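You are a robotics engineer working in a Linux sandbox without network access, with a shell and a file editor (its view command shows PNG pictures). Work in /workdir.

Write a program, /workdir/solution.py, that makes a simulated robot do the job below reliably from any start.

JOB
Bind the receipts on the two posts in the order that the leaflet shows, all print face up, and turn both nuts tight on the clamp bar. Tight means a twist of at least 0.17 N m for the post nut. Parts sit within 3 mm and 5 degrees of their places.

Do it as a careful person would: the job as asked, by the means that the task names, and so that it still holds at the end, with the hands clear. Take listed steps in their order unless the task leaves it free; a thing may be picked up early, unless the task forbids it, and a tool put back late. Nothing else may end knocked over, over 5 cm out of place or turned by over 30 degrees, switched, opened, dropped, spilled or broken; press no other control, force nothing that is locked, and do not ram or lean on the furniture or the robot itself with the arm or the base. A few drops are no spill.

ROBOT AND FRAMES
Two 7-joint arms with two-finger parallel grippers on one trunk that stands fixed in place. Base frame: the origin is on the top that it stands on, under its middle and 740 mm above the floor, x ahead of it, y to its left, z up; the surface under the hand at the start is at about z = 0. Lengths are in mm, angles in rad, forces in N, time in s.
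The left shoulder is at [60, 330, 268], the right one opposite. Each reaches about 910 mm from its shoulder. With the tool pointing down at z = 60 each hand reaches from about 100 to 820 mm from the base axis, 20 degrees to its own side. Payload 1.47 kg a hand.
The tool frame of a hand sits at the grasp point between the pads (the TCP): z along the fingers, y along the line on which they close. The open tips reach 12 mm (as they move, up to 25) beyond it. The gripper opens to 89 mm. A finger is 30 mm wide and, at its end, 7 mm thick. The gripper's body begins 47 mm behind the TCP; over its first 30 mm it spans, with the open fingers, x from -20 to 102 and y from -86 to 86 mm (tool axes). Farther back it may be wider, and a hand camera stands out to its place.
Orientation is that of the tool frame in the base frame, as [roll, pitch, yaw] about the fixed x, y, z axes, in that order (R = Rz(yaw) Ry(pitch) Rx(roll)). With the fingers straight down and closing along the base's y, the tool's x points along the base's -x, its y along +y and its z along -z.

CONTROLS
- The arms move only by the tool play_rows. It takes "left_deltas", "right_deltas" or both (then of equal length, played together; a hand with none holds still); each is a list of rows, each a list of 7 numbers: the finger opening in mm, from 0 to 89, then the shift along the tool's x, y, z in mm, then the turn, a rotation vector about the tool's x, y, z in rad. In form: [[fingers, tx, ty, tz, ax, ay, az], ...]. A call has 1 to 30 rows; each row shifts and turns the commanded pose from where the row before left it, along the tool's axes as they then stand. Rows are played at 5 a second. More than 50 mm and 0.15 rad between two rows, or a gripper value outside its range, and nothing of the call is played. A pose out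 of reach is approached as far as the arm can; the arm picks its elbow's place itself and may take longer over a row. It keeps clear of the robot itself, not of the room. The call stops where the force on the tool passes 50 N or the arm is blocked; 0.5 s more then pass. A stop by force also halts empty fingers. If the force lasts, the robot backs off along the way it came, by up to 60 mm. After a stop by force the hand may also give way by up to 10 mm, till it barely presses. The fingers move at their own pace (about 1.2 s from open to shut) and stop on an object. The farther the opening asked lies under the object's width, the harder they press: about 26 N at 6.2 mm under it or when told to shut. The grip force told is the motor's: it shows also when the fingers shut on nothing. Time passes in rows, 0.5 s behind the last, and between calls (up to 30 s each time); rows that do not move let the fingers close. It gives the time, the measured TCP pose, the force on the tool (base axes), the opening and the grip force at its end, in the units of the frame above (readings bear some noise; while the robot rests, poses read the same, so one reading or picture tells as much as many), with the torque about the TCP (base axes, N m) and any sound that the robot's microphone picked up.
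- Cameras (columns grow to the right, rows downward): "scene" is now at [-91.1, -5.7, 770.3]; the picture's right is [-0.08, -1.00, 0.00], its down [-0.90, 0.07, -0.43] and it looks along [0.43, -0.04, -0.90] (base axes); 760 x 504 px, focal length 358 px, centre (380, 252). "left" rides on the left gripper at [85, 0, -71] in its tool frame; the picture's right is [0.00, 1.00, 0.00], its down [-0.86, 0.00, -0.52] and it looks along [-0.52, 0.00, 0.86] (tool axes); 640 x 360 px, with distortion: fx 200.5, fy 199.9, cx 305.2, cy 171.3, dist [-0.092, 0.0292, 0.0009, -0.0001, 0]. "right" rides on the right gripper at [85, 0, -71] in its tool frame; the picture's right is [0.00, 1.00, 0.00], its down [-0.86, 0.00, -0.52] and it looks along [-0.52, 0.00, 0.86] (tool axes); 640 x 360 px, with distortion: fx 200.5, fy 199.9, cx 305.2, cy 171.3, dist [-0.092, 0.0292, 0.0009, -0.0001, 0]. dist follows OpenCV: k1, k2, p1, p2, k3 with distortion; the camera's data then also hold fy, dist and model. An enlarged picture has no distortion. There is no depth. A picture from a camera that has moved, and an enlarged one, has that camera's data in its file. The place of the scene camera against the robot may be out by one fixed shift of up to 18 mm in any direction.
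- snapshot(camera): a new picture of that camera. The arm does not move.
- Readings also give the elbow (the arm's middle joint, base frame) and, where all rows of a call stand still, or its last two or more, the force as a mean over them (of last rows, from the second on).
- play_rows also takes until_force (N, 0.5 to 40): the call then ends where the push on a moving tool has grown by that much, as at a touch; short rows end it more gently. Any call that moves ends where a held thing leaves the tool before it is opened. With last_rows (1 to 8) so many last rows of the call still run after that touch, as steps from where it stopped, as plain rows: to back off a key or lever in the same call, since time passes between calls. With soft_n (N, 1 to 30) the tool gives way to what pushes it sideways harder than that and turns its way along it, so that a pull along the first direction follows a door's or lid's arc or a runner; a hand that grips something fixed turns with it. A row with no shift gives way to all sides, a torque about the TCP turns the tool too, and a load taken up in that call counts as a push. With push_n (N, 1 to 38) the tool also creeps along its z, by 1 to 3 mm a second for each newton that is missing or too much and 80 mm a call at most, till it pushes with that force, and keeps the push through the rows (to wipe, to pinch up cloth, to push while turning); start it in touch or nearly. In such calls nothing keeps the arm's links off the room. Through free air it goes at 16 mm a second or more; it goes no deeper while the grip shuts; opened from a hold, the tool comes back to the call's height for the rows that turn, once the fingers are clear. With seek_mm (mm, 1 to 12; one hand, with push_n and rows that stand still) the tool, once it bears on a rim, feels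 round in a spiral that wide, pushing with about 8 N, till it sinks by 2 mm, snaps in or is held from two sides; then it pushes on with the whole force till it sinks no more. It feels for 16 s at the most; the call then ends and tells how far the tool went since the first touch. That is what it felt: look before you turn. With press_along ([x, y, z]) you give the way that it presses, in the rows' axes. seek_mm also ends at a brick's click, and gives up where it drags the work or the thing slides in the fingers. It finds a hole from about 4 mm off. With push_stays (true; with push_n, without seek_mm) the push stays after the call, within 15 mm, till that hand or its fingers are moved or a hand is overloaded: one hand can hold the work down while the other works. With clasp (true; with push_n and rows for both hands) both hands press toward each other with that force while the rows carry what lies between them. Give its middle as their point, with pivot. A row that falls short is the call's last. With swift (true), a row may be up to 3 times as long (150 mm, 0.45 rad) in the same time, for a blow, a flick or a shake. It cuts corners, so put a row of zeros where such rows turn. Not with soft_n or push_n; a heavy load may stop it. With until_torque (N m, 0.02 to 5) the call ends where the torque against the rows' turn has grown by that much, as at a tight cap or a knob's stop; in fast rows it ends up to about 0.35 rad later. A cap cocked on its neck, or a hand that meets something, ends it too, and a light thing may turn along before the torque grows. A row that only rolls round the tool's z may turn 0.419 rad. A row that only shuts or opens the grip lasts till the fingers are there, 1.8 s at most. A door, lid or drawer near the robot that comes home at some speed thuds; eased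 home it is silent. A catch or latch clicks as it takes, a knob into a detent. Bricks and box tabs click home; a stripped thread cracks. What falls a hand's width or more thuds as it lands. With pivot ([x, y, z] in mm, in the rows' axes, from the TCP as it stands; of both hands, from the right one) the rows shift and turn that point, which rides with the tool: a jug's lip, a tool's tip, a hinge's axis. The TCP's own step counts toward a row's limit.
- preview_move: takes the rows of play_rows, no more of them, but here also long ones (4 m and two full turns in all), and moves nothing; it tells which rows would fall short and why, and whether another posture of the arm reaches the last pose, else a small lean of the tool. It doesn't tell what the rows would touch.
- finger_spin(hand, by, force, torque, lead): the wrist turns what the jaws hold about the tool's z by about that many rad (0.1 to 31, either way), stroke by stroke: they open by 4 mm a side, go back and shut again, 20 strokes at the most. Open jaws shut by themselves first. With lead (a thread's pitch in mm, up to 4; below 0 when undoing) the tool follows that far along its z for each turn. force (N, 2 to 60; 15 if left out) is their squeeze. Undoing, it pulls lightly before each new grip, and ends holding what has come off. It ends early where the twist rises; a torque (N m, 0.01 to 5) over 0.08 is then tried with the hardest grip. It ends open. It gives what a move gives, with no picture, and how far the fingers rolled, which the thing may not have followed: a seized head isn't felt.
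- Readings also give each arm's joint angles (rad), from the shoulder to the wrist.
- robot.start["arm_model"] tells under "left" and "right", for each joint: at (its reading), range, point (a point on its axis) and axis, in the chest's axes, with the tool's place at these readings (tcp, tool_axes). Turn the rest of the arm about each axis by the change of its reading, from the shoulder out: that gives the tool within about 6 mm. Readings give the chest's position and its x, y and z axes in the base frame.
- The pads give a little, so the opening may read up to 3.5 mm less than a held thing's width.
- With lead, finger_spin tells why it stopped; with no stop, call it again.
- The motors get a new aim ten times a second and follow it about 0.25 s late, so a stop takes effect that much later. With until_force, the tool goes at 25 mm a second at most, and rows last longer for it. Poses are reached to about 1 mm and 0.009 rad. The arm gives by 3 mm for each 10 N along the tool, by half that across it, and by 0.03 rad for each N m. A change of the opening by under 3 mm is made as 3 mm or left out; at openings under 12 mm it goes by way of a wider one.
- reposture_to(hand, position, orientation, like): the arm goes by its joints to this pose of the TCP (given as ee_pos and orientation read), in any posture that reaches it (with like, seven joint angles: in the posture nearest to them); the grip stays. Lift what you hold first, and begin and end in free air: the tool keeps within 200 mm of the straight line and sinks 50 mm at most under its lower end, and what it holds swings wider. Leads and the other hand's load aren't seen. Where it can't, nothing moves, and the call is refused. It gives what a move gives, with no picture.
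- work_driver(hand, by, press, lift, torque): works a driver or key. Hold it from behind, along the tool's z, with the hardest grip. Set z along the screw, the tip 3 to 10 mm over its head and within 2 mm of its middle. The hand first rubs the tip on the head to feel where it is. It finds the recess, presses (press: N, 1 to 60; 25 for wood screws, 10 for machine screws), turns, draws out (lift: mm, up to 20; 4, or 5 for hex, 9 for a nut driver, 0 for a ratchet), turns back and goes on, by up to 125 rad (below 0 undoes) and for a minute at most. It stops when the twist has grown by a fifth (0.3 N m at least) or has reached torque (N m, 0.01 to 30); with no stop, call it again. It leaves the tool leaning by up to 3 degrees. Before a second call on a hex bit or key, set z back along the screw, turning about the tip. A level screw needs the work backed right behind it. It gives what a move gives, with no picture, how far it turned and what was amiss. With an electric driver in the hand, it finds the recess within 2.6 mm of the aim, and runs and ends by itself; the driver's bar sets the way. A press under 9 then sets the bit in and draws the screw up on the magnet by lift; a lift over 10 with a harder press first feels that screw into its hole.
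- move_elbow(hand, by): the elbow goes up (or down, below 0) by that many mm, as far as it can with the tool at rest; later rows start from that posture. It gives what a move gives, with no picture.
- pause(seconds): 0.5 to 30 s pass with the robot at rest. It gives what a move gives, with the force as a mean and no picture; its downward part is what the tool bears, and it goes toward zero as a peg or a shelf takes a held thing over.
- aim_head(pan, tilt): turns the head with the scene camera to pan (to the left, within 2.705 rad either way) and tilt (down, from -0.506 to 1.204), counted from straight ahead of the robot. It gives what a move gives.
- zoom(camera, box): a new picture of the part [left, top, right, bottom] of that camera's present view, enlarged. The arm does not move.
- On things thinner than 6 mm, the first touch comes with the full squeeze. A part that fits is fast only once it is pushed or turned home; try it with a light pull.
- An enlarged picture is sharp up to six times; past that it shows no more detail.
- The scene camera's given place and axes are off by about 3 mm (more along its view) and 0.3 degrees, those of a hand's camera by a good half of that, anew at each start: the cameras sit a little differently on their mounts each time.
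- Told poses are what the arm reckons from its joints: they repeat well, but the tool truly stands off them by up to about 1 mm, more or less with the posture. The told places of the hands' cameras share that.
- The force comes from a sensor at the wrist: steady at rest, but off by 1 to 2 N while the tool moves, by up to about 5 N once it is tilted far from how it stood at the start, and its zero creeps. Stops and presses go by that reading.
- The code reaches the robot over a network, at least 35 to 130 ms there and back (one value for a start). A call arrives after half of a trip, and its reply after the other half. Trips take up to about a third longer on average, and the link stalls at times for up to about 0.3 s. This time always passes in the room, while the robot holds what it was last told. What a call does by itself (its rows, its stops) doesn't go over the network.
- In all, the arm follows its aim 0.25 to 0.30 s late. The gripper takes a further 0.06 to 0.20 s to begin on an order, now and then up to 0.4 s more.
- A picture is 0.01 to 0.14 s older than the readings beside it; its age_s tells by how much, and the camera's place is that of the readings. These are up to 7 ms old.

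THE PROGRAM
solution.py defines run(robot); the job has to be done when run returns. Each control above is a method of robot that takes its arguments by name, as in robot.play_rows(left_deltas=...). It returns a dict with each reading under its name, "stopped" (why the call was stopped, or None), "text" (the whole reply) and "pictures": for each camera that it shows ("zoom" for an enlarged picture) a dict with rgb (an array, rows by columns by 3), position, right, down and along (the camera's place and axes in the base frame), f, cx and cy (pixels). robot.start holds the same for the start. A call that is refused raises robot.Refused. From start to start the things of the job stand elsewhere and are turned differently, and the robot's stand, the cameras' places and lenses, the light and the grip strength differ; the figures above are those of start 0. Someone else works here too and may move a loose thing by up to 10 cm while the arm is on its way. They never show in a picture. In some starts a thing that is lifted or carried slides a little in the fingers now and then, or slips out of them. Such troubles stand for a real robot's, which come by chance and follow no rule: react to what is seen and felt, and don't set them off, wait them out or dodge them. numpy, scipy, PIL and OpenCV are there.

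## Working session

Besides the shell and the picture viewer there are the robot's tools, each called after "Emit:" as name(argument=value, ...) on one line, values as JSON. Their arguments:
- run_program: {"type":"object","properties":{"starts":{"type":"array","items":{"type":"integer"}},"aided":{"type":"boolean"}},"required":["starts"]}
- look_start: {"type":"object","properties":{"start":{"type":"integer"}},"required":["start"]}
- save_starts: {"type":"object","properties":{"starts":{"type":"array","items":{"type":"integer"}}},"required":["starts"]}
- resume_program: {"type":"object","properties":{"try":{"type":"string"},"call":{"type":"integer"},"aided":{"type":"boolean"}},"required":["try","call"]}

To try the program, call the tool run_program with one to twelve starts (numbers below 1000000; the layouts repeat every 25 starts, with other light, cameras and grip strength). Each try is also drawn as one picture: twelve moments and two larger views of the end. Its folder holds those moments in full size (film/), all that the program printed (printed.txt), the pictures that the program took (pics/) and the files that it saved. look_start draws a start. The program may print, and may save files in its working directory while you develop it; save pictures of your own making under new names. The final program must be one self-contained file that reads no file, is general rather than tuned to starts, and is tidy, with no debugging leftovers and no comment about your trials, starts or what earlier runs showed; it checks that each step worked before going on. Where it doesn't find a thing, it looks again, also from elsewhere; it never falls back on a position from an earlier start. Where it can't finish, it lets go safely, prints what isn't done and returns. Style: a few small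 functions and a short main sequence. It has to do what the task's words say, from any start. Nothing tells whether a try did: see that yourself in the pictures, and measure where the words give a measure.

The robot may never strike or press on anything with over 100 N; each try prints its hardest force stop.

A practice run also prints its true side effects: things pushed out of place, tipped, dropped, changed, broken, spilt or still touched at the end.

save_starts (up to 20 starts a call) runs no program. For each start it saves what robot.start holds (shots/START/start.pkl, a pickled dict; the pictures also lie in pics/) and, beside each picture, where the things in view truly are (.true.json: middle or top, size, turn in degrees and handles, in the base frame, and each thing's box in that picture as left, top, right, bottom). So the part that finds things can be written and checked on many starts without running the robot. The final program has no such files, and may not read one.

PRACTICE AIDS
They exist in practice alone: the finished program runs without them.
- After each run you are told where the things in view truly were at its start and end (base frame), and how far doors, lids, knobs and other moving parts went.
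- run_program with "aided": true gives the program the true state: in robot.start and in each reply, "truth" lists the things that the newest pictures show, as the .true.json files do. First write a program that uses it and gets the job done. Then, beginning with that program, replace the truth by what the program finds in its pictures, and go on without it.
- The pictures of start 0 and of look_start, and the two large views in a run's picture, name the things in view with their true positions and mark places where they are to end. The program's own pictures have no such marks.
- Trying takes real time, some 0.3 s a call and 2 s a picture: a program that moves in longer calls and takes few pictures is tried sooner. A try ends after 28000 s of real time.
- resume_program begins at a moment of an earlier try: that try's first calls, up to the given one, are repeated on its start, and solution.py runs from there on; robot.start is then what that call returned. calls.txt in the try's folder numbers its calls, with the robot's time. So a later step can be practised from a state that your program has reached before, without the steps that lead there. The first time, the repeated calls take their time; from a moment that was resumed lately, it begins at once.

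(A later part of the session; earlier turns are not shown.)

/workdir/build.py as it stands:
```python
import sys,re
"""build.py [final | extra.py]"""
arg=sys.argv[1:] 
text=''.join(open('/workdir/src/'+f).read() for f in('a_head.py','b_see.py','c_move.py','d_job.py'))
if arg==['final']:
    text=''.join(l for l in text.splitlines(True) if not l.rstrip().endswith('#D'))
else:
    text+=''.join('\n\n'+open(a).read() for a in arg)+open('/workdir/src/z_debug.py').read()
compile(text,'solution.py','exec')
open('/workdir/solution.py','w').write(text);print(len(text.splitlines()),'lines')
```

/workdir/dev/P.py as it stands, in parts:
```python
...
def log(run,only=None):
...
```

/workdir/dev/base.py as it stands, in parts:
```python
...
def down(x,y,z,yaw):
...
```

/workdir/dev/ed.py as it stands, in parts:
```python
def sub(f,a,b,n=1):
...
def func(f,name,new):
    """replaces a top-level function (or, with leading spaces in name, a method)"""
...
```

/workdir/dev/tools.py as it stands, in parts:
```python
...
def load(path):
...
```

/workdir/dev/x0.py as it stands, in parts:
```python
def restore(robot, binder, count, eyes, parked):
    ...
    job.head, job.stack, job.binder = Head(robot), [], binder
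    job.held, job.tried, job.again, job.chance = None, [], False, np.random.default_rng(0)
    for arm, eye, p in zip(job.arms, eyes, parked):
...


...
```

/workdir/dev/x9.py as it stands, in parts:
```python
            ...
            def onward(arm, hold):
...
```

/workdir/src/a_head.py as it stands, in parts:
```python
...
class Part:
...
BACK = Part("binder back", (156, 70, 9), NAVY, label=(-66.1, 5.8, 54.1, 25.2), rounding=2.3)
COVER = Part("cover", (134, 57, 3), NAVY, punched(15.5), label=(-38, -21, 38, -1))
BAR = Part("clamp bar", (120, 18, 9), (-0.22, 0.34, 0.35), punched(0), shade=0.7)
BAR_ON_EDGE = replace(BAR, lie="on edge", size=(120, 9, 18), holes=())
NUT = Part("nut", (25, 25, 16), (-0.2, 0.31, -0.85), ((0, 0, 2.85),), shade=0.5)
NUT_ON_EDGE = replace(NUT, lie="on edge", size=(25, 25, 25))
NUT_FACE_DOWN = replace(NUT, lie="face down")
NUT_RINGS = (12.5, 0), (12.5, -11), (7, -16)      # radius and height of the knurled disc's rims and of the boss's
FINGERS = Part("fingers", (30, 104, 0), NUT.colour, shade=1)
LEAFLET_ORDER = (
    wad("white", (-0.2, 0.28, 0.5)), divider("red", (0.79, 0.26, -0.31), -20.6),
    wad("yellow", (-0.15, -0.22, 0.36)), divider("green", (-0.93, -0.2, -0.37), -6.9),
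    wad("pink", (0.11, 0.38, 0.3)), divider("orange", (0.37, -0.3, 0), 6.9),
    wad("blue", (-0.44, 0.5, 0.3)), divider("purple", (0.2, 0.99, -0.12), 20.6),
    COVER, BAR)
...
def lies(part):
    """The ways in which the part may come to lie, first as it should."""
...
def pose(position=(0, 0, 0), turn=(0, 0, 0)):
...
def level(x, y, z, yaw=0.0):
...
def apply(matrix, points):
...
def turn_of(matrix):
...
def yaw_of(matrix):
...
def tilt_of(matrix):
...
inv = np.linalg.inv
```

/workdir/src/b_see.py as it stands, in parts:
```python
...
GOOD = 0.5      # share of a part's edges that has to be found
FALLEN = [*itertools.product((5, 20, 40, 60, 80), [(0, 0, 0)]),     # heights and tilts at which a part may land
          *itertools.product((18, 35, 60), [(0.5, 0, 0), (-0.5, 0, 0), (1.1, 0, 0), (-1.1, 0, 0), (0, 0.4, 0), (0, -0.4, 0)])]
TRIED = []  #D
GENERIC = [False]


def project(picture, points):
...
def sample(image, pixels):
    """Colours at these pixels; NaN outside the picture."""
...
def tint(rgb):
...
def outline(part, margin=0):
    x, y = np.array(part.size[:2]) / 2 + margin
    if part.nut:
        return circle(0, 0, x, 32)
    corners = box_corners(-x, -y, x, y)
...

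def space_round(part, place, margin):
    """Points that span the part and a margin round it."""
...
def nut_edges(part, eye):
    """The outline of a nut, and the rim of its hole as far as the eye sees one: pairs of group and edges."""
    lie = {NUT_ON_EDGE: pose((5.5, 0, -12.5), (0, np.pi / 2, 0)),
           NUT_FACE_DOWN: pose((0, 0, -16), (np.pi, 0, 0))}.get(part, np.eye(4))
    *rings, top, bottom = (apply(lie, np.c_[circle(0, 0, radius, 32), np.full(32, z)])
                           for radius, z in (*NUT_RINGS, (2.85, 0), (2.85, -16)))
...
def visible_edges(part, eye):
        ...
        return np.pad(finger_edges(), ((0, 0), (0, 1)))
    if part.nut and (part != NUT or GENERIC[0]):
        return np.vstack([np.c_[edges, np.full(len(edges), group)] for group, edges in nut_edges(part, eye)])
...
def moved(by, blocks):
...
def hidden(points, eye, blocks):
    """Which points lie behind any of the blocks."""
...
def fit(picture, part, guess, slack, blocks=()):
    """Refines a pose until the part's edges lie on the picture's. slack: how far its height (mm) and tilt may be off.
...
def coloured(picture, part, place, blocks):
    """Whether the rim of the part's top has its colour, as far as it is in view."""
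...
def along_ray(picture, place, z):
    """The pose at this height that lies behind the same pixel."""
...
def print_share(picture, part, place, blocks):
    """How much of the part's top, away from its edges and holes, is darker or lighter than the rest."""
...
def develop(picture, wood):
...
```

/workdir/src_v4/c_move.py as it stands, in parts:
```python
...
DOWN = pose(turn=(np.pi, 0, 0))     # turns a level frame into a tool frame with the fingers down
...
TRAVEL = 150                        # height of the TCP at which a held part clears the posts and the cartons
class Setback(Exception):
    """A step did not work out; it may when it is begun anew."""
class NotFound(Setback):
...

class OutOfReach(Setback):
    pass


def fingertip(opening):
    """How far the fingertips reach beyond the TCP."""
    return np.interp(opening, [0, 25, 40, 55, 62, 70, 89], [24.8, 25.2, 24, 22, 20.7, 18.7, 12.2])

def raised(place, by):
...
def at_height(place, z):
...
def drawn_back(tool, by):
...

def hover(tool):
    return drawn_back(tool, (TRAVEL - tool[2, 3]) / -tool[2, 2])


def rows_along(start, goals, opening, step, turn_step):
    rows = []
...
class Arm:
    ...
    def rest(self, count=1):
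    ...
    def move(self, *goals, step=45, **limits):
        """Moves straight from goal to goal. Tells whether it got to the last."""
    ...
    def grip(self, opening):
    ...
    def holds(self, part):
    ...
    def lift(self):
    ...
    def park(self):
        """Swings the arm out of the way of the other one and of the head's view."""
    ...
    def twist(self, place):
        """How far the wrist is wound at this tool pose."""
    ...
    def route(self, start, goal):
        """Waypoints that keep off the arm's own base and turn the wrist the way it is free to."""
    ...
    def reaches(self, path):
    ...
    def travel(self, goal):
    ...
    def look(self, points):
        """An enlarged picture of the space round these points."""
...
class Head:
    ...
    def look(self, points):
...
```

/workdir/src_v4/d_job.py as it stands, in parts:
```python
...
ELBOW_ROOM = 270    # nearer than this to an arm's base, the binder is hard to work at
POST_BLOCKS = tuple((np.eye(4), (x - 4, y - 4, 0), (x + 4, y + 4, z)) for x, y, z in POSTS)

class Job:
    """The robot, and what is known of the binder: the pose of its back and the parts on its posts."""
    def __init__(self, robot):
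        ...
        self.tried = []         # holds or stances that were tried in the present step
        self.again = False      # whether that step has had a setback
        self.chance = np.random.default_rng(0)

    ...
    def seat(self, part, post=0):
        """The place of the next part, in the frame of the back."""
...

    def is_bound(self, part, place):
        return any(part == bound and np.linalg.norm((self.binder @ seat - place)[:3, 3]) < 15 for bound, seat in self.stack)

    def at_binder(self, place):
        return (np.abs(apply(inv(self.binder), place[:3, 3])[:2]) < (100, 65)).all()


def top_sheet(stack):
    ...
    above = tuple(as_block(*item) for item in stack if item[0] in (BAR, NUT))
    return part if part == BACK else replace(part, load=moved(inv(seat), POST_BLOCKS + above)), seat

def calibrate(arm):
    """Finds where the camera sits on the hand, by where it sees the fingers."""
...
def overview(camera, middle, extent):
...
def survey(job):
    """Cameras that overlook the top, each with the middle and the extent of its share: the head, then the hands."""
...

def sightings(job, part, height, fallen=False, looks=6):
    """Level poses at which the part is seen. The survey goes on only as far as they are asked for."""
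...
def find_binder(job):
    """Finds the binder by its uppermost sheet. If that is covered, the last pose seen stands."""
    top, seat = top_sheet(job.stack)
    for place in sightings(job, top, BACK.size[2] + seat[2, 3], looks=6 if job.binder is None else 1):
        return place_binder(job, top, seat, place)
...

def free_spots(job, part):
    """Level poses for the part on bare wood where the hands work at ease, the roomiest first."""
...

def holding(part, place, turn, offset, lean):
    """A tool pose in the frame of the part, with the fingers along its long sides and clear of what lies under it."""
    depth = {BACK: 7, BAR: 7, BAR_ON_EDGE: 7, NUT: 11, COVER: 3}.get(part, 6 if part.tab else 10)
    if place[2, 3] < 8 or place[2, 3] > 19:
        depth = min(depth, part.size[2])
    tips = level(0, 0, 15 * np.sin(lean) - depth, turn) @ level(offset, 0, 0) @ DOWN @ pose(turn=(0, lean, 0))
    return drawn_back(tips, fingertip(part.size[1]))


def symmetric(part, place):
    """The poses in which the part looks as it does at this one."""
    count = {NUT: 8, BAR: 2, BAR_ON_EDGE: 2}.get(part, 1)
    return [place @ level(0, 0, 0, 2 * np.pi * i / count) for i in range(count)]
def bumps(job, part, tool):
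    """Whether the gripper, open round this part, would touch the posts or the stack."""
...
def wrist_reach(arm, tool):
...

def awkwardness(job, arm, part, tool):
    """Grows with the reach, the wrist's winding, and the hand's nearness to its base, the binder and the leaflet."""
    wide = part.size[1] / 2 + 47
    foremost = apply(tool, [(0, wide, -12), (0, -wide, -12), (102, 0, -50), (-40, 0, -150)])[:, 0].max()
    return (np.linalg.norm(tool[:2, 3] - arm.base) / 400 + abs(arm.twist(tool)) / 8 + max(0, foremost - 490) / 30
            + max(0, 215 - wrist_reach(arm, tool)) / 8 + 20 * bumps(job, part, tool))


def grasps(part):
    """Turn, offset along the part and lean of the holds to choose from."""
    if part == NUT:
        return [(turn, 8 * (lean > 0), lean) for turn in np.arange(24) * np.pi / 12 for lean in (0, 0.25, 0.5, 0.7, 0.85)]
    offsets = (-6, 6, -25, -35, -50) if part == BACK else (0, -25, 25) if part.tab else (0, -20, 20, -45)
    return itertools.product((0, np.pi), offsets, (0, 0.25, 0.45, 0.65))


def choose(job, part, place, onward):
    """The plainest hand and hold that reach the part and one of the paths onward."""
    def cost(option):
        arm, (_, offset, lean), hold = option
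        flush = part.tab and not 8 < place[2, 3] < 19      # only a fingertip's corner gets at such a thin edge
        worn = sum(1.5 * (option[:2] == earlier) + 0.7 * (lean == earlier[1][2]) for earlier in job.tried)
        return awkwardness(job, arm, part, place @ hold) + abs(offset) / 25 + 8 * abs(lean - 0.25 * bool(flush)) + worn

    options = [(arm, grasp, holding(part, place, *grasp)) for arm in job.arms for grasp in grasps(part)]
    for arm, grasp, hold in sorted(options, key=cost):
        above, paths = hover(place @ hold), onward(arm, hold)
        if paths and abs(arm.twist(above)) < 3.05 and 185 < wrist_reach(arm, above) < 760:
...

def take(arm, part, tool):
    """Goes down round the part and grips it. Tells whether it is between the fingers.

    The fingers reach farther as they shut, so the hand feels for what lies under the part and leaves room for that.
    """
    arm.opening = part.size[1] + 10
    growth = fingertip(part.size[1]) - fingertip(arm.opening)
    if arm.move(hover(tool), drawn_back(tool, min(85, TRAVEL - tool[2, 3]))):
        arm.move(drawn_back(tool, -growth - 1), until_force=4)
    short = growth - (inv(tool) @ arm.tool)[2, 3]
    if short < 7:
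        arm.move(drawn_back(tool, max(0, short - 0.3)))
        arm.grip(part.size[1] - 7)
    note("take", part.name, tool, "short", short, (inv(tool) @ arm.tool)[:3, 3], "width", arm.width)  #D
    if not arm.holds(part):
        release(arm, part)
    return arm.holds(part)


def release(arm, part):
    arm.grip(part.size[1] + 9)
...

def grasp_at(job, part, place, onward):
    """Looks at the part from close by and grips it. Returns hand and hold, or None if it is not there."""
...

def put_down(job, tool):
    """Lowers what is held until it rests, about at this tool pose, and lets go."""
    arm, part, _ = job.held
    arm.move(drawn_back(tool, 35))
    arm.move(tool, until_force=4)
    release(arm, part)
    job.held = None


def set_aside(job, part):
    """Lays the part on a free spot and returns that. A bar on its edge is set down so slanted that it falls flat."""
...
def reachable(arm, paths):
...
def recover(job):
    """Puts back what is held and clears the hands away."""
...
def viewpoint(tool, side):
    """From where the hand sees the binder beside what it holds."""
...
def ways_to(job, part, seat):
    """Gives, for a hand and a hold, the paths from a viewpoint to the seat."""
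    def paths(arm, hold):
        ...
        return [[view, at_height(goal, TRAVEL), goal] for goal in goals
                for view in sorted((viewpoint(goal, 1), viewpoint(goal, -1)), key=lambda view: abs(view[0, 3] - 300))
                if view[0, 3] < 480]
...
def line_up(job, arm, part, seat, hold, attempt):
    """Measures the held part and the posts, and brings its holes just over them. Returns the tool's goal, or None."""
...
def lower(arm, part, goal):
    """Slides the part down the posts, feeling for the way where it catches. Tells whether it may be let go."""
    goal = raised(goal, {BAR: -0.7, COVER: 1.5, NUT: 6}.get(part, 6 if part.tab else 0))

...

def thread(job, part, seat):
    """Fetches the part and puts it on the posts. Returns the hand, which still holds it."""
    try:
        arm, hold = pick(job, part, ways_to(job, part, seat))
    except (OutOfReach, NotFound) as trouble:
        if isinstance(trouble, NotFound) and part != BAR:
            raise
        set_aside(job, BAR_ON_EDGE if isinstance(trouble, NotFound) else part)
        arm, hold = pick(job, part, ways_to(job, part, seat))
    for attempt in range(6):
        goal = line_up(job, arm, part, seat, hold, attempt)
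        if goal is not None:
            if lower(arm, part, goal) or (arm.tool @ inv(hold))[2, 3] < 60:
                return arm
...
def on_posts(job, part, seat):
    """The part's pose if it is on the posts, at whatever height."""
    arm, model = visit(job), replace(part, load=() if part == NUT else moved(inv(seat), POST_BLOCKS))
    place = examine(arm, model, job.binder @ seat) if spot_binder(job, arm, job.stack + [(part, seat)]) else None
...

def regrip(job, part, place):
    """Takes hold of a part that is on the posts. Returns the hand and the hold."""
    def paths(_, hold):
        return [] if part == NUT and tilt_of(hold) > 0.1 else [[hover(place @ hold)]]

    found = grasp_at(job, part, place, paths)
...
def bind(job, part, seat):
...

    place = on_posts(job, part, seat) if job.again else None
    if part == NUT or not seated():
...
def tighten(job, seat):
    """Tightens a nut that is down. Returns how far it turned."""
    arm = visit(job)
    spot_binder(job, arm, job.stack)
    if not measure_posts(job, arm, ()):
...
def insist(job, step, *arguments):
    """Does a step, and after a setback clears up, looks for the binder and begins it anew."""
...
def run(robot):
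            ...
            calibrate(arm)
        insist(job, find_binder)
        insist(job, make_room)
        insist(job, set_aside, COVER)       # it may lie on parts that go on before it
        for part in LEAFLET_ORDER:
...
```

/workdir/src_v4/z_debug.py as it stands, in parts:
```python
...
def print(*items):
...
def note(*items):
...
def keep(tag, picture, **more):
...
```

```bash
cd /workdir; cat > /tmp/a.py <<'E'
import sys;sys.path.insert(0,'/workdir/dev')
from P import *
import collections
R=collections.defaultdict(list)
for d in sorted(glob.glob('/workdir/runs/037_*')):
    r=d.split('/')[-1];L=log(r,[])
    for i,e in enumerate(L):
        pl=e.get('found') if e['tag']=='examine' else None
        if pl is None or not e['part'].sheet: continue
        head=e['picture']['position'][2]>600
        p=develop(e['picture'],e['picture']['wood'])
        v=print_share(p,e['part'],pl,[*e['blocks'],*moved(pl,e['part'].load)])
        R[(head,e['part'].name)].append((round(v,3),r[-3:],i))
for k in sorted(R):
    v=sorted(R[k]);mid=[x for x in v if .012<x[0]<.05];print(k,len(v),'med %.3f'%v[len(v)//2][0],'blank',len([x for x in v if x[0]<=.012]),sorted({x[1] for x in v if x[0]<=.012}),' '.join('%.3f/%s:%d'%x for x in mid[:9]))
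E
python /tmp/a.py
```

```text
(np.False_, 'blue wad') 27 med 0.255 blank 0 [] 
(np.False_, 'cover') 111 med 0.215 blank 0 [] 
(np.False_, 'green divider') 117 med 0.081 blank 42 ['101', '109'] 0.013/109:85 0.013/109:124 0.013/109:137 0.016/101:144 0.016/101:145
(np.False_, 'orange divider') 84 med 0.069 blank 5 ['105', '122'] 0.013/105:144 0.016/105:178 0.016/105:205 0.016/121:114 0.016/121:154 0.017/121:126 0.017/121:140 0.017/122:87 0.019/121:113
(np.False_, 'pink wad') 68 med 0.073 blank 28 ['101'] 0.013/101:198 0.017/101:186 0.019/101:173 0.021/101:174 0.021/101:187 0.034/101:199
(np.False_, 'purple divider') 24 med 0.094 blank 0 [] 
(np.False_, 'red divider') 80 med 0.096 blank 3 ['109'] 0.041/115:105
(np.False_, 'white wad') 67 med 0.187 blank 6 ['105', '109'] 0.018/109:18 0.018/109:19
(np.False_, 'yellow wad') 72 med 0.142 blank 24 ['101'] 0.021/101:64
(np.True_, 'blue wad') 9 med 0.287 blank 0 [] 
(np.True_, 'cover') 38 med 0.210 blank 0 [] 
(np.True_, 'green divider') 34 med 0.093 blank 13 ['101', '109'] 
(np.True_, 'orange divider') 21 med 0.087 blank 1 ['122'] 0.034/105:208 0.036/105:185 0.036/105:211 0.037/105:181
(np.True_, 'pink wad') 25 med 0.277 blank 7 ['101', '105'] 
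(np.True_, 'purple divider') 6 med 0.092 blank 0 [] 
(np.True_, 'red divider') 23 med 0.098 blank 1 ['109'] 
(np.True_, 'white wad') 23 med 0.296 blank 4 ['105', '109'] 
(np.True_, 'yellow wad') 31 med 0.309 blank 6 ['101'] 0.048/101:93 0.048/101:115
```

```bash
cd /workdir; python - <<'E'
import json,glob
for s in (0,2,12,14,21):
    T={}
    for f in glob.glob('shots/%d/pics/*.true.json'%s)+glob.glob('shots/%d/pics/*.true.json'%(s+25)):
        for t in json.load(open(f))['things']:
            if t['foot_top_z'][1]>24 and t['name'] not in('binder back',): T[t['name']]=(t['centre'][:2],t['size'][:2],t['foot_top_z'][1])
    print(s,T)
E
```

```text
0 {'leaflet': ([632.0, -50.0], [420.0, 193.0], 265.0)}
2 {'leaflet': ([629.0, -140.0], [420.0, 193.0], 265.0)}
12 {'rubber band carton': ([532.0, -10.0], [80.0, 50.0], 26.0), 'index tab carton': ([598.0, -50.0], [75.0, 45.0], 40.0), 'label carton': ([682.0, -55.0], [66.0, 66.0], 110.0)}
14 {'rubber band carton': ([532.0, 90.0], [80.0, 50.0], 26.0), 'index tab carton': ([598.0, 50.0], [75.0, 45.0], 40.0)}
21 {'label carton': ([632.0, -5.0], [66.0, 66.0], 110.0), 'index tab carton': ([548.0, 0.0], [75.0, 45.0], 40.0), 'rubber band carton': ([482.0, 40.0], [80.0, 50.0], 26.0)}
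```

View /workdir/runs/042_start12/film.png

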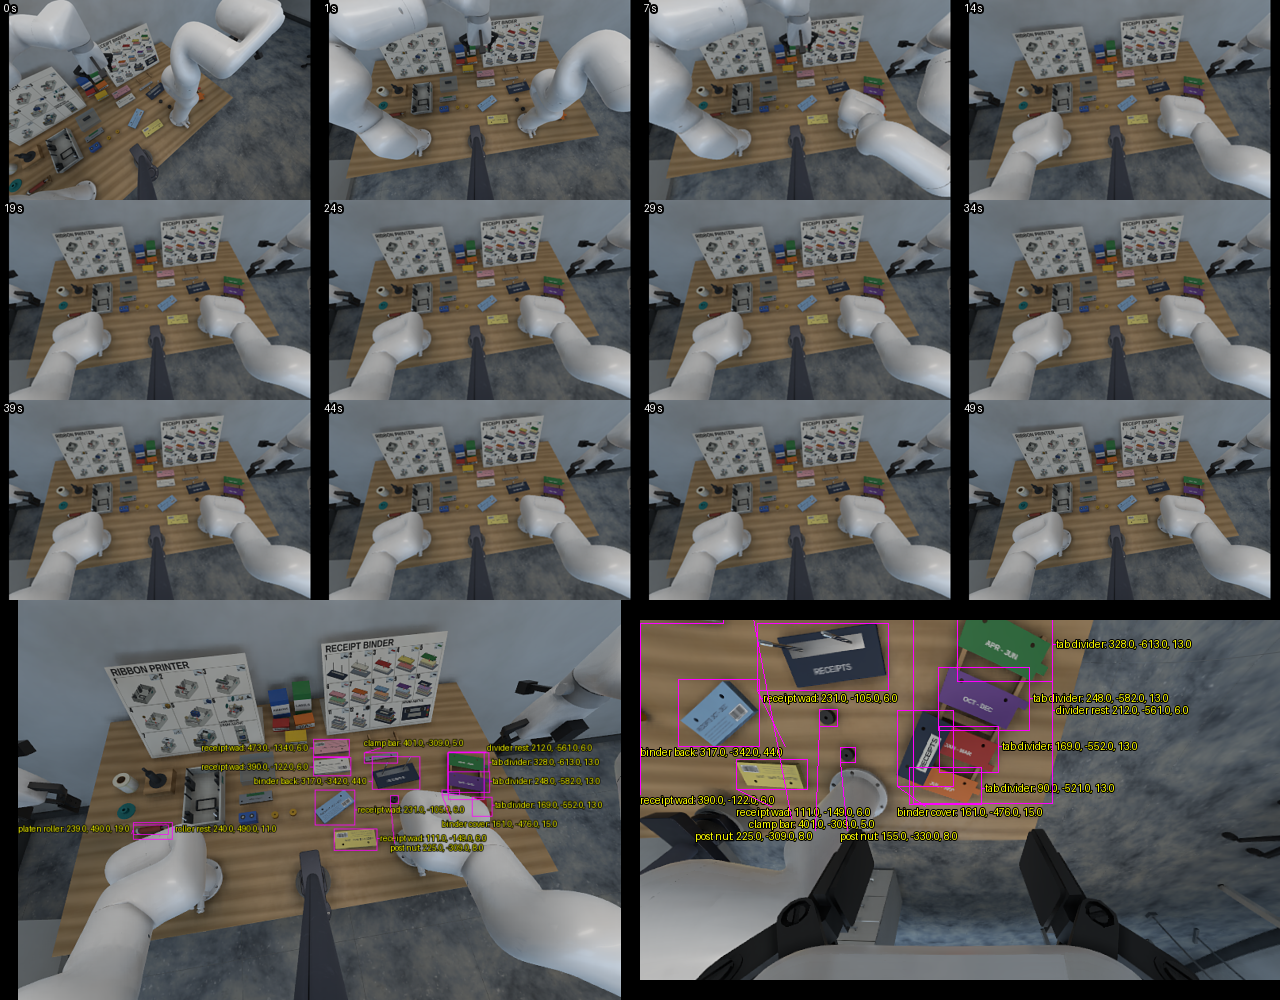

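```bash
cd /workdir/dev; cat > e.py <<'E'
from ed import *
sub('b','\nGENERIC = [False]','')
sub('b','if part.nut and (part != NUT or GENERIC[0]):','if part in (NUT_ON_EDGE, NUT_FACE_DOWN):')
sub('a','(12.5, 0), (12.5, -11), (7, -16)','(12.7, 0), (12.7, -11), (7, -16)')
sub('b','''    """The outline of a nut, and the rim of its hole as far as the eye sees one: pairs of group and edges."""
    lie = {NUT_ON_EDGE: pose((5.5, 0, -12.5), (0, np.pi / 2, 0)),
           NUT_FACE_DOWN: pose((0, 0, -16), (np.pi, 0, 0))}.get(part, np.eye(4))
''','''    """The outline of a nut that has fallen over, and its hole if the eye sees one. On edge, its boss points along -x."""
    lie = pose((5.5, 0, -12.5), (0, np.pi / 2, 0)) if part == NUT_ON_EDGE else pose((0, 0, -16), (np.pi, 0, 0))
''')
func('b','print_share','')
func('b','detect','''
def printed(picture, place, blocks):
    """Whether a sheet shows print: marks away from its edges and holes that are darker or lighter than the rest."""
    points = apply(place, np.stack(np.meshgrid(np.arange(-55, 55, 0.5), np.arange(-23, 9, 0.5), 0), -1)[:, :, 0])
    light = np.nan_to_num(tint(sample(picture["smooth"], project(picture, points)))[..., 2]).astype(np.float32)
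    seen = (light > 0) & ~hidden(points.reshape(-1, 3), picture["position"], blocks).reshape(light.shape)
    marks = np.maximum(*(cv2.morphologyEx(light, kind, np.ones((9, 9))) for kind in (cv2.MORPH_TOPHAT, cv2.MORPH_BLACKHAT)))
    return (seen & (marks > 0.25)).sum() > 0.03 * seen.sum()


def detect(picture, part, plane, extent, blocks, fallen=False):
    """How well the part is seen at or near the plane's origin, and its pose. A freer fit has to be clearly better."""
    slacks = ((0.3, 0.003), (10, 0.003)) if part.nut else ((10, 0.003), (10, 0.15))
    count = 12 if part == NUT_ON_EDGE else 2 if part.sheet or part == BACK else 1
    guesses = [patch @ level(0, 0, 0, 2 * np.pi * i / count)
               for patch in patches(picture, part, plane, extent, 2) for i in range(count)] + [plane]
    if fallen:
        part, slacks = replace(part, label=()), slacks[1:]
        guesses = [along_ray(picture, guess, z) @ pose(turn=tilt) for guess in guesses for z, tilt in FALLEN
                   if not (part.nut and any(tilt))]
    best = GOOD, None
    for guess, (rank, slack) in itertools.product(guesses, enumerate(slacks)):
        place, shares = fit(picture, part, guess, slack, blocks)
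        TRIED.append((min(shares), place))  #D
        quality = min(shares) - 0.08 * rank - 0.1 * fallen
        another = part.nut and abs(place[2, 3] - guess[2, 3]) > 30
        if quality > best[0] and not another and coloured(picture, part, place, blocks):
            if not part.sheet or printed(picture, place, [*blocks, *moved(place, part.load)]) == (part.lie == "flat"):
                best = quality, place
    return best
''')

sub('c','''class OutOfReach(Setback):
    pass
''','''class OutOfReach(Setback):
    pass


class NoGrip(Setback):
    pass
''')
func('c','hover','''
def hover(tool):
    """The pose at the travelling height from which the tool comes in to this one."""
    return at_height(drawn_back(tool, min(150, (TRAVEL - tool[2, 3]) / max(0.1, -tool[2, 2]))), TRAVEL)
''')

sub('d','''        self.again = False      # whether that step has had a setback
''','''        self.setbacks = 0       # how many that step has had
        self.room = None        # how far the bare wood reaches round each cell of the top
''')
func('d','    is_bound','''
    def is_bound(self, part, place):
        """Whether this is a nut on a post, or another part in its seat."""
        seats = [self.seat(NUT, post) for post in range(2)] if part.nut else [at for bound, at in self.stack if bound == part]
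        return any(np.linalg.norm((self.binder @ seat - place)[:3, 3]) < 15 for seat in seats)
''')
sub('d','''    return part if part == BACK else replace(part, load=moved(inv(seat), POST_BLOCKS + above)), seat''',
'''    return part if part == BACK else replace(part, label=(), load=moved(inv(seat), POST_BLOCKS + above)), seat''')
func('d','examine','''
def identify(camera, options, place, blocks=(), extent=35, fallen=False):
    """In which of these ways an enlarged picture shows the part to lie near this place, and its pose or None."""
    picture, blocks = camera.look(space_round(options[0], place, extent - 5)), [*blocks, *camera.blocks()]
    best = GOOD, None, options[0]
    for anyhow in range(1 + fallen):
        for part in options if best[0] < 0.75 else ():
            plane = along_ray(picture, place, place[2, 3] + part.size[2] - options[0].size[2])
            best = max(best, (*detect(picture, part, plane, (extent, extent), blocks, anyhow), part), key=lambda fit: fit[0])
    note("examine", best[2].name, best[2].lie, best[0], best[1], tried()[:best[1] is None], keep("examine", picture, part=best[2], place=place, blocks=blocks, extent=extent, fallen=fallen, found=best[1]))  #D
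    return best[2], best[1]


def examine(camera, part, place, blocks=(), extent=35, fallen=False):
    """The part's pose, or None if it does not lie so near this place."""
    return identify(camera, [part], place, blocks, extent, fallen)[1]
''')
func('d','sightings','''
def sightings(job, options, height, fallen=False, looks=6):
    """In which way and at which level pose a part is seen to lie. The survey goes on only as far as they are asked for."""
    part = options[0]
    for camera, middle, extent in itertools.islice(survey(job), looks):
        picture, seen = overview(camera, middle, extent), []
        note("survey", part.name, keep("survey", picture, part=part, place=raised(middle, height), extent=extent, blocks=camera.blocks()))  #D
        for patch in patches(picture, part, raised(middle, height), extent, 7 if part.nut else 4):
            seen += [found for found in [identify(camera, options, patch, fallen=fallen)] if found[1] is not None]
            if seen and not part.nut:
                break
        for lie, place in sorted(seen, key=lambda found: found[1][1, 3]):
            top = height + lie.size[2] - part.size[2]
            yield lie, level(*place[:2, 3], place[2, 3] if fallen and place[2, 3] > top + 25 else top, yaw_of(place))
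''')
sub('d','for place in sightings(job, top, BACK','for _, place in sightings(job, [top], BACK')
func('d','free_spots','''
def map_top(job):
    """Notes how far the bare wood reaches round each point of the top."""
    camera, middle, extent = next(survey(job))
    picture = overview(camera, middle, extent)
    tints = np.nan_to_num(tint(sample(picture["smooth"], project(picture, GRID))) - picture["wood"], nan=9)
    rough = cv2.morphologyEx(tints[..., 2], cv2.MORPH_GRADIENT, np.ones((3, 3))) > 0.22
    bare = (np.abs(cv2.blur(tints, (3, 3))) < (0.1, 0.14, 0.6)).all(-1) & ~rough
    job.room = CELL * cv2.distanceTransform(np.pad(bare, 1).astype(np.uint8), cv2.DIST_L2, 5)[1:-1, 1:-1]
    keep("spots", picture, part=BACK, spots=[], bare=bare)  #D


def free_spots(job, part):
    """Level poses for the part on bare wood where the hands work at ease, the roomiest first."""
    map_top(job)
    nearest, elbow_room = (190, ELBOW_ROOM + 20) if part == BACK else (130, 230)
    easy = (GRID[..., 0] > nearest) & (GRID[..., 0] < 420)
    for arm in job.arms:
        easy &= np.linalg.norm(GRID[..., :2] - arm.base, axis=2) > elbow_room
    angles = np.arange(8) * np.pi / 8
    ends = (part.size[0] - part.size[1]) / 2 * np.c_[np.cos(angles), np.sin(angles)]
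    rooms = [np.min([job.room_at(GRID[..., :2] + way * end) for way in (-1, 0, 1)], 0) for end in ends]
    score = np.minimum(np.max(rooms, 0), 80) - np.linalg.norm(GRID - (280, 0, 0), axis=2) / 40
    score, spots = score * easy, []
    while len(spots) < 5 and score.max() > part.size[1] / 2 + 5:
        at = np.unravel_index(score.argmax(), score.shape)
        spots.append(level(*GRID[at][:2], part.size[2], angles[np.argmax([each[at] for each in rooms])]))
        score[np.linalg.norm(GRID - GRID[at], axis=2) < 70] = 0
    note("spots", *spots)  #D
    return spots
''')
sub('d','''POST_BLOCKS = ''','''CELL = 3            # of the map of the top
GRID = np.stack(np.meshgrid(np.arange(0, 540, CELL), np.arange(-560, 420, CELL), 0), -1)[:, :, 0]
POST_BLOCKS = ''')
sub('d','''    def at_binder(''','''    def room_at(self, points):
        return np.nan_to_num(sample(self.room, (points - GRID[0, 0, :2]) / CELL))

    def at_binder(''')
func('d','holding','''
def holding(part, place, turn, offset, lean):
    """A tool pose in the frame of the part, with the fingers along its long sides and clear of what lies under it."""
    depth = {BACK: 7, BAR: 7, BAR_ON_EDGE: 7, NUT: 11, NUT_ON_EDGE: 20, NUT_FACE_DOWN: 16}.get(part, 6 if part.thin else 10)
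    if part.size[2] == 3 or not 8 < place[2, 3] < 19:
        depth = min(depth, part.size[2])
    tips = level(0, 0, 15 * abs(np.sin(lean)) - depth, turn) @ level(offset, 0, 0) @ DOWN @ pose(turn=(0, lean, 0))
    return drawn_back(tips, fingertip(part.size[1]))
''')
sub('d','count = {NUT: 8, BAR: 2, BAR_ON_EDGE: 2}.get(part, 1)','count = {NUT: 8, NUT_FACE_DOWN: 8, BAR: 2, BAR_ON_EDGE: 2}.get(part, 1)')
func('d','awkwardness','''
def awkwardness(job, arm, part, tool):
    """Grows with the reach, the wrist's winding, and the hand's nearness to its base, the binder and other things."""
    wide = part.size[1] / 2 + 47
    foremost = apply(tool, [(0, wide, -12), (0, -wide, -12), (102, 0, -50), (-40, 0, -150), (-50, 0, -270)])[:, 0].max()
    clutter = 0
    if tilt_of(tool) > 0.9:
        clutter = (job.room_at(apply(tool, [[(0, 0, -back) for back in range(60, 300, 40)]])[..., :2]) < 15).mean()
    return (np.linalg.norm(tool[:2, 3] - arm.base) / 400 + abs(arm.twist(tool)) / 8 + max(0, foremost - 490) / 30
            + max(0, 215 - wrist_reach(arm, tool)) / 8 + 20 * bumps(job, part, tool) + 2 * clutter)
''')
func('d','grasps','''
def grasps(part):
    """Turn, offset along the part and lean of the holds to choose from. What has fallen over is held so that it can be swung back."""
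    all_round = np.arange(24) * np.pi / 12
    if part == NUT:
        return [(turn, 3 * (lean > 0), lean) for turn in all_round for lean in (0, 0.25, 0.5, 0.7, 0.85)]
    if part.nut:
        return [(0, 5, -0.2), (0, 5, 0)] if part == NUT_ON_EDGE else [(turn, 10, 1.15) for turn in all_round]
    if part.lie == "face down":
        return itertools.product((0, np.pi), (-45, -30), (1.0, 0.85))
    offsets = (-6, 6, -25, -35, -50) if part == BACK else (0, -25, 25) if part.tab else (0, -20, 20, -45)
    return itertools.product((0, np.pi), offsets, (0, 0.25, 0.45, 0.65))


def slant(part):
    """The turn about the tool's axes after which a part, once let go, falls one step nearer to lying as it should."""
    turns = {BAR_ON_EDGE: (0.65, 0, 0), NUT_ON_EDGE: (0, 1.2, 0), NUT_FACE_DOWN: (0, -1.4, 0)}
    return turns.get(part, (0, -2.0 * (part.lie == "face down"), 0))
''')
func('d','choose','''
def choose(job, part, place, onward=None):
    """The plainest hand and hold that reach the part and, if there are any, one of the paths onward."""
    def cost(option):
        arm, (_, offset, lean), hold = option
        flush = part.thin and (part == COVER or job.setbacks or job.tried)     # only a fingertip's corner gets at its edge
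        worn = sum(1.5 * (option[:2] == earlier) for earlier in job.tried)
        best = {"flat": (0, 0.25 * bool(flush)), "on edge": (0, -0.2), "face down": (-45, 1.0)}[part.lie]
        return awkwardness(job, arm, part, place @ hold) + abs(offset - best[0]) / 25 + 8 * abs(lean - best[1]) + worn

    options = [(arm, grasp, holding(part, place, *grasp)) for arm in job.arms for grasp in grasps(part)]
    for arm, grasp, hold in sorted(options, key=cost):
        tool, above = place @ hold, hover(place @ hold)
        if abs(arm.twist(above)) < 3.05 and 185 < wrist_reach(arm, above) < 760 and not bumps(job, part, tool):
            paths = onward(arm, hold) if onward else [[above]]
            if paths:
                job.park(but=arm)
                there = [above, tool, above]
                if arm.reaches(there) and any(arm.reaches(there + arm.route(above, p[0]) + p[1:]) for p in paths):
                    note("choose", arm.name, np.array(grasp), cost((arm, grasp, hold)))  #D
                    return arm, grasp
    raise OutOfReach("no hand reaches the " + part.name)
''')
sub('d','''    if arm.move(hover(tool), drawn_back(tool, min(85, TRAVEL - tool[2, 3]))):''','''    if arm.move(hover(tool), drawn_back(tool, min(85, TRAVEL - tool[2, 3]))):''')
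func('d','grasp_at','''
def grasp_at(job, part, place, onward=None):
    """Looks at the part from close by and grips it. Returns the hand and the tool's pose in the frame of the part."""
    for _ in range(4):
        arm, grasp = choose(job, part, place, onward)
        arm.opening = 89
        arm.travel(hover(place @ holding(part, place, *grasp)))
        expected, place = place, examine(arm, part, place, fallen=job.setbacks > 0)
        if place is None or job.is_bound(part, place) and not job.is_bound(part, expected):
            raise NotFound("the %s is no longer where it was seen" % part.name)
        place = min(symmetric(part, place), key=lambda same: np.linalg.norm(turn_of(inv(expected) @ same)))
        if np.linalg.norm(turn_of(inv(expected) @ place)) < 0.2 and abs(place[2, 3] - expected[2, 3]) < 15:
            job.tried.append((arm, grasp))
            if take(arm, part, place @ holding(part, place, *grasp)):
                return arm, inv(place) @ arm.aim
    raise NoGrip("the %s could not be gripped" % part.name)
''')
func('d','pick','''
def lowest(part, place):
    rim = outline(part)
    return min(apply(place, np.c_[rim, np.full(len(rim), z)])[:, 2].min() for z in (0, -part.size[2]))


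def pick(job, part, place, onward):
    """Grips the part and lifts it. At the binder it may be jammed on a post, so it is levelled and drawn straight up."""
    if tilt_of(place) > 0.3 and lowest(part, place) < 12 and job.setbacks % 3:
        raise NoGrip("the %s leans on something" % part.name)
    arm, hold = grasp_at(job, part, place, onward)
    job.held, place = (arm, part, arm.aim), arm.aim @ inv(hold)
    if job.at_binder(place):
        levelled = level(*place[:2, 3], place[2, 3] + 65 * np.sin(tilt_of(place)) + 2, yaw_of(place)) @ hold
        arm.move(levelled, at_height(levelled, TRAVEL), step=8, until_force=15)
    else:
        arm.move(drawn_back(arm.aim, 25), step=12)
    arm.move(hover(arm.aim), step=30)
    if not arm.holds(part):
        raise Setback("the %s slipped out" % part.name)
    return arm, hold


def fetch(job, part, onward):
    """Finds the part and lifts it. If it lies badly for that, it is put right instead, which counts as a setback."""
    fallen = job.setbacks > 0
    for lie, place in sightings(job, lies(part), part.size[2] + 12 * part.thin, fallen):
        if fallen or lie != part:
            lie, place = identify(visit(job, place), lies(part), raised(place, part.size[2] - lie.size[2]), fallen=fallen)
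        if place is None or job.is_bound(part, place):
            continue
        try:
            if lie == part:
                with contextlib.suppress(OutOfReach):
                    return pick(job, part, place, onward)
            set_aside(job, lie, place)
        except NotFound:
            continue
        except (OutOfReach, NoGrip):
            if not fallen:
                raise
            drag(job, lie, place)
        raise Setback("the %s had to be put right first" % part.name)
    raise NotFound("the %s is not to be seen" % part.name)
''')
func('d','put_down','''
def put_down(job, tool):
    """Lowers what is held until it rests, about at this tool pose, and lets go."""
    arm, part, _ = job.held
    arm.move(raised(drawn_back(tool, 20), 20))
    arm.move(raised(tool, 10), raised(tool, -2), until_force=4)
    release(arm, part)
    job.held = None
''')
func('d','set_aside','''
def set_aside(job, part, place=None):
    """Lays the part on a free spot and returns that. One that has fallen over is set down slanted, so that it falls back."""
    turns = (0, 4) if part.lie == "flat" and not part.nut else (0, 4, 2, 6, 1, 3, 5, 7)
    spots = [spot @ level(0, 0, 0, turn * np.pi / 4) for spot in free_spots(job, part) for turn in turns]

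    def paths(arm, hold):
        tools = [spot @ hold @ pose(turn=slant(part)) for spot in spots]
        tools = [raised(tool, -lowest(part, tool @ inv(hold))) for tool in tools]
        return [[raised(hover(tool), max(0, tool[2, 3] - 35)), tool] for tool in tools if abs(arm.twist(tool)) < 2.8
                and 215 < wrist_reach(arm, tool) < 700 and awkwardness(job, arm, part, tool) < 3][:6]

    arm, hold = fetch(job, part, paths) if place is None else pick(job, part, place, paths)
    above, tool = reachable(arm, paths(arm, hold))[0]
    arm.move(at_height(arm.aim, above[2, 3]))
    arm.travel(above)
    put_down(job, tool)
    return tool @ inv(hold)


def drag(job, part, place):
    """Presses a fingertip on the part and slides it off the binder and toward bare wood, to lie flat and clear."""
    def merit(way):
        return way @ away / np.linalg.norm(way) - np.linalg.norm(way) / 300

    beside = apply(inv(job.binder), place[:3, 3])
    away = (place[:3, 3] - apply(job.binder, (np.clip(beside[0], -45, 45), 0, 0)))[:2]
    away *= 150 / max(150, np.linalg.norm(away)) ** 2 * 150 / np.linalg.norm(away)
    way = max([spot[:2, 3] - place[:2, 3] + 1e-3 for spot in free_spots(job, part)] + [400 * away], key=merit)
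    way *= np.clip(np.linalg.norm(way), 50, 100) / np.linalg.norm(way)
    inner = np.maximum(0, np.array(part.size[:2]) / 2 - 14)
    point = level(*apply(place, (*np.clip(200 * (way @ place[:2, :2]) / np.linalg.norm(way), -inner, inner), 0)))
    arm, grasp = choose(job, FINGERTIP, point, lambda _, hold: [[level(*way, 0) @ point @ hold]])
    tool = point @ holding(FINGERTIP, point, *grasp)
    arm.opening = 0
    arm.travel(hover(tool))
    arm.move(drawn_back(tool, 40))
    arm.move(drawn_back(tool, -15), until_force=3)
    note("drag", part.name, place, way, "short", -(inv(tool) @ arm.tool)[2, 3])  #D
    arm.move(level(*way, 0) @ arm.aim, step=7, push_n=4, press_along=(-arm.aim[2, :3]).tolist())
    note("dragged", arm.tool)  #D
    arm.lift()
''')
sub('a','''FINGERS = Part(''','''FINGERTIP = Part("fingertip", (0, 0, 0), NUT.colour)     # a point to be pressed on
FINGERS = Part(''')
sub('d','''    if part.nut:
        return [(0, 5''','''    if part == FINGERTIP:
        return itertools.product(all_round[::2], [0], (0.25, 0.5, 0.75))
    if part.nut:
        return [(0, 5''')
func('d','thread','''
def thread(job, part, seat):
    """Fetches the part and puts it on the posts. Returns the hand, which still holds it."""
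    arm, hold = fetch(job, part, ways_to(job, part, seat))
    for attempt in range(6):
        goal = line_up(job, arm, part, seat, hold, attempt)
        if goal is not None:
            if lower(arm, part, goal) or (arm.tool @ inv(hold))[2, 3] < 60:
                return arm
            arm.lift()
    raise Setback("the %s does not go onto the posts" % part.name)
''')
func('d','visit','''
def visit(job, place):
    """Brings an empty hand to where it sees this place from the side, if need be past the binder, and returns it."""
    def effort(arm, view):
        behind = (view - place)[:2, 3] @ (job.binder - place)[:2, 3] > 0 and job.at_binder(place)
        turning = 2 if arm.parked else abs(arm.twist(view) - arm.twist(arm.aim)) / 3
        return awkwardness(job, arm, BAR, view) + turning + 3 * behind

    views = [viewpoint(level(*place[:3, 3], yaw_of(place) + turn) @ DOWN, side) for turn in (0, np.pi) for side in (1, -1)]
    for arm, view in sorted(itertools.product(job.arms, views), key=lambda option: effort(*option)):
        job.park(but=arm)
        if abs(arm.twist(view)) < 2.95 and arm.reaches([view]):
            arm.opening = 89
            arm.travel(view)
            return arm
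    raise Setback("no hand gets a view")
''')
sub('d','arm, model = visit(job), replace(part, load=()','arm, model = visit(job, job.binder), replace(part, label=(), load=()')
sub('d','    arm = visit(job)\n','    arm = visit(job, job.binder)\n')
func('d','regrip','''
def regrip(job, part, place):
    """Takes hold of a part that is on the posts, a nut with the fingers straight down. Returns the hand and the hold."""
    return grasp_at(job, part, place, lambda _, hold: [[hover(place @ hold)]] * (part != NUT or tilt_of(hold) < 0.1))
''')
sub('d','if job.again else None','if job.setbacks else None')
sub('d','''    for attempt in range(6):
        job.again = attempt > 0
        try:
            if job.again and step''','''    for job.setbacks in range(12):
        try:
            if job.setbacks and step''')
sub('d','key=lambda view: abs(view[0, 3] - 300))','key=lambda view: np.linalg.norm((view - arm.aim)[:2, 3]))')
sub('d','6 if part.tab else 0))','6 if part.thin else 0))')
sub('d','''        insist(job, find_binder)
''','''        insist(job, find_binder)
        map_top(job)
''')
E
python e.py; cd ..; python build.py; grep -n "again\b" src/*.py | head; sed -i 's/job.held, job.tried, job.again, job.chance = None, \[\], False/job.held, job.tried, job.setbacks, job.chance = None, [], 0/' dev/x0.py
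```

```text
1420 lines
src/d_job.py:584:    """Opens, goes back to the centre, winds the wrist back and grips the nut again. Returns the torque's zero."""
```

```bash
cd /workdir/dev; cat > e.py <<'E'
from ed import *
sub('d','''    away *= 150 / max(150, np.linalg.norm(away)) ** 2 * 150 / np.linalg.norm(away)
    way = max([spot[:2, 3] - place[:2, 3] + 1e-3 for spot in free_spots(job, part)] + [400 * away], key=merit)
''','''    ways = [spot[:2, 3] - place[:2, 3] + 1e-3 for spot in free_spots(job, part)]
    way = max([*ways, 400 * away / np.linalg.norm(away)], key=merit)
''')
sub('d','''        return way @ away / np.linalg.norm(way) - np.linalg.norm(way) / 300
''','''        return job.at_binder(place) * way @ away / np.linalg.norm(way) / np.linalg.norm(away) - np.linalg.norm(way) / 300
''')
sub('d','(100, 65)).all()','(150, 75)).all()')
func('d','holding','''
def holding(part, place, turn, offset, lean):
    """A tool pose in the frame of the part, with the fingers along its long sides and clear of what lies under it."""
    depth = {BACK: 7, BAR: 7, BAR_ON_EDGE: 7, NUT: 11, NUT_ON_EDGE: 20, NUT_FACE_DOWN: 16}.get(part, min(10, part.size[2]))
    if part.tab and 8 < place[2, 3] < 19:       # on the rails of its rest
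        depth = 6
    tips = level(0, 0, 15 * abs(np.sin(lean)) - depth, turn) @ level(offset, 0, 0) @ DOWN @ pose(turn=(0, lean, 0))
    return drawn_back(tips, fingertip(part.size[1]))
''')
sub('d','all_round[::2], [0], (0.25','all_round[::2], [14], (0.25')
sub('d',' < 760 and not bumps(job, part, tool):',' < 760:')
sub('d','''        worn = sum(1.5 * (option[:2] == earlier) for earlier in job.tried)
''','''        worn = sum(1.5 for earlier in job.tried if same_footing(part, place @ hold, earlier))
''')
sub('d','''def choose(job''','''def same_footing(part, tool, other):
    """Whether the fingers come down in the same places at these two poses."""
    tips = [apply(each, (0, 0, fingertip(part.size[1]))) for each in (tool, other)]
    return np.linalg.norm(tips[0] - tips[1]) < 12 and abs(tool[:3, 1] @ other[:3, 1]) > 0.98


def choose(job''')
sub('d','''            job.tried.append((arm, grasp))
            if take(arm, part, place @ holding(part, place, *grasp)):
''','''            job.tried.append(place @ holding(part, place, *grasp))
            if take(arm, part, job.tried[-1]):
''')
func('d','take','''
def take(arm, part, tool):
    """Goes down round the part and grips it. Tells whether it is between the fingers.

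    The fingers reach farther as they shut, so the hand feels for what lies under the part and leaves room for that.
    """
    arm.opening = part.size[1] + 10
    growth = fingertip(part.size[1]) - fingertip(arm.opening)
    beyond = 3 / -tool[2, 2] if part.thin else 1
    if arm.move(hover(tool), drawn_back(tool, min(85, TRAVEL - tool[2, 3]))):
        touched = not arm.move(drawn_back(tool, -growth - beyond), until_force=4)
        short = growth - (inv(tool) @ arm.tool)[2, 3]
        if short < 7:
            arm.move(drawn_back(tool, short - 0.5 if touched and (part.thin or short > 0.5) else 0))
            arm.grip(part.size[1] - 7)
        note("take", part.name, tool, "short", short, (inv(tool) @ arm.tool)[:3, 3], "width", arm.width)  #D
    if not arm.holds(part):
        release(arm, part)
    return arm.holds(part)
''')
sub('d','''        map_top(job)
        insist(job, make_room)''','''        insist(job, make_room)''')
sub('d','''    def effort(arm, view):
''','''    def effort(arm, view, turn):
''')
sub('d','turning + 3 * behind','turning + 3 * behind + 4 * (turn % 2)')
sub('d','''    views = [viewpoint(level(*place[:3, 3], yaw_of(place) + turn) @ DOWN, side) for turn in (0, np.pi) for side in (1, -1)]
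    for arm, view in sorted(itertools.product(job.arms, views), key=lambda option: effort(*option)):
''','''    options = [(arm, viewpoint(level(*place[:3, 3], yaw_of(place) + turn * np.pi / 2) @ DOWN, side), turn)
               for arm in job.arms for turn in range(4) for side in (1, -1)]
    for arm, view, _ in sorted(options, key=lambda option: effort(*option)):
''')
E
python e.py; cat > x14.py <<'E'
def truth(job, name):
    job.park()
    print("RES", name, [(t["centre"], t["yaw"], t["tilt"]) for t in job.head.robot.snapshot(camera="scene")["truth"] if name in t["name"]])


def run(robot):
    global printed
    job = Job(robot)
    for arm in job.arms:
        calibrate(arm)
    find_binder(job)
    true_printed = printed
    for part, name in ((COVER, "binder cover"), (LEAFLET_ORDER[1], "divider"), (LEAFLET_ORDER[0], "wad")):
        try:
            job.setbacks, job.tried = 0, []
            place = at_height(set_aside(job, part), part.size[2])
            printed = lambda *a: not true_printed(*a)
            job.setbacks = 1
            set_aside(job, lies(part)[1], place)
        except Setback as trouble:
            print("RES failed", trouble); recover(job)
        printed = true_printed
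        truth(job, name)
        insist(job, set_aside, part)
        truth(job, name)
        place = next(sightings(job, [part], part.size[2]))[1]
        place = examine(visit(job, place), part, place)
        drag(job, part, place)
        truth(job, name)
E
cd ..; python build.py dev/x14.py
```

```text
1458 lines
```

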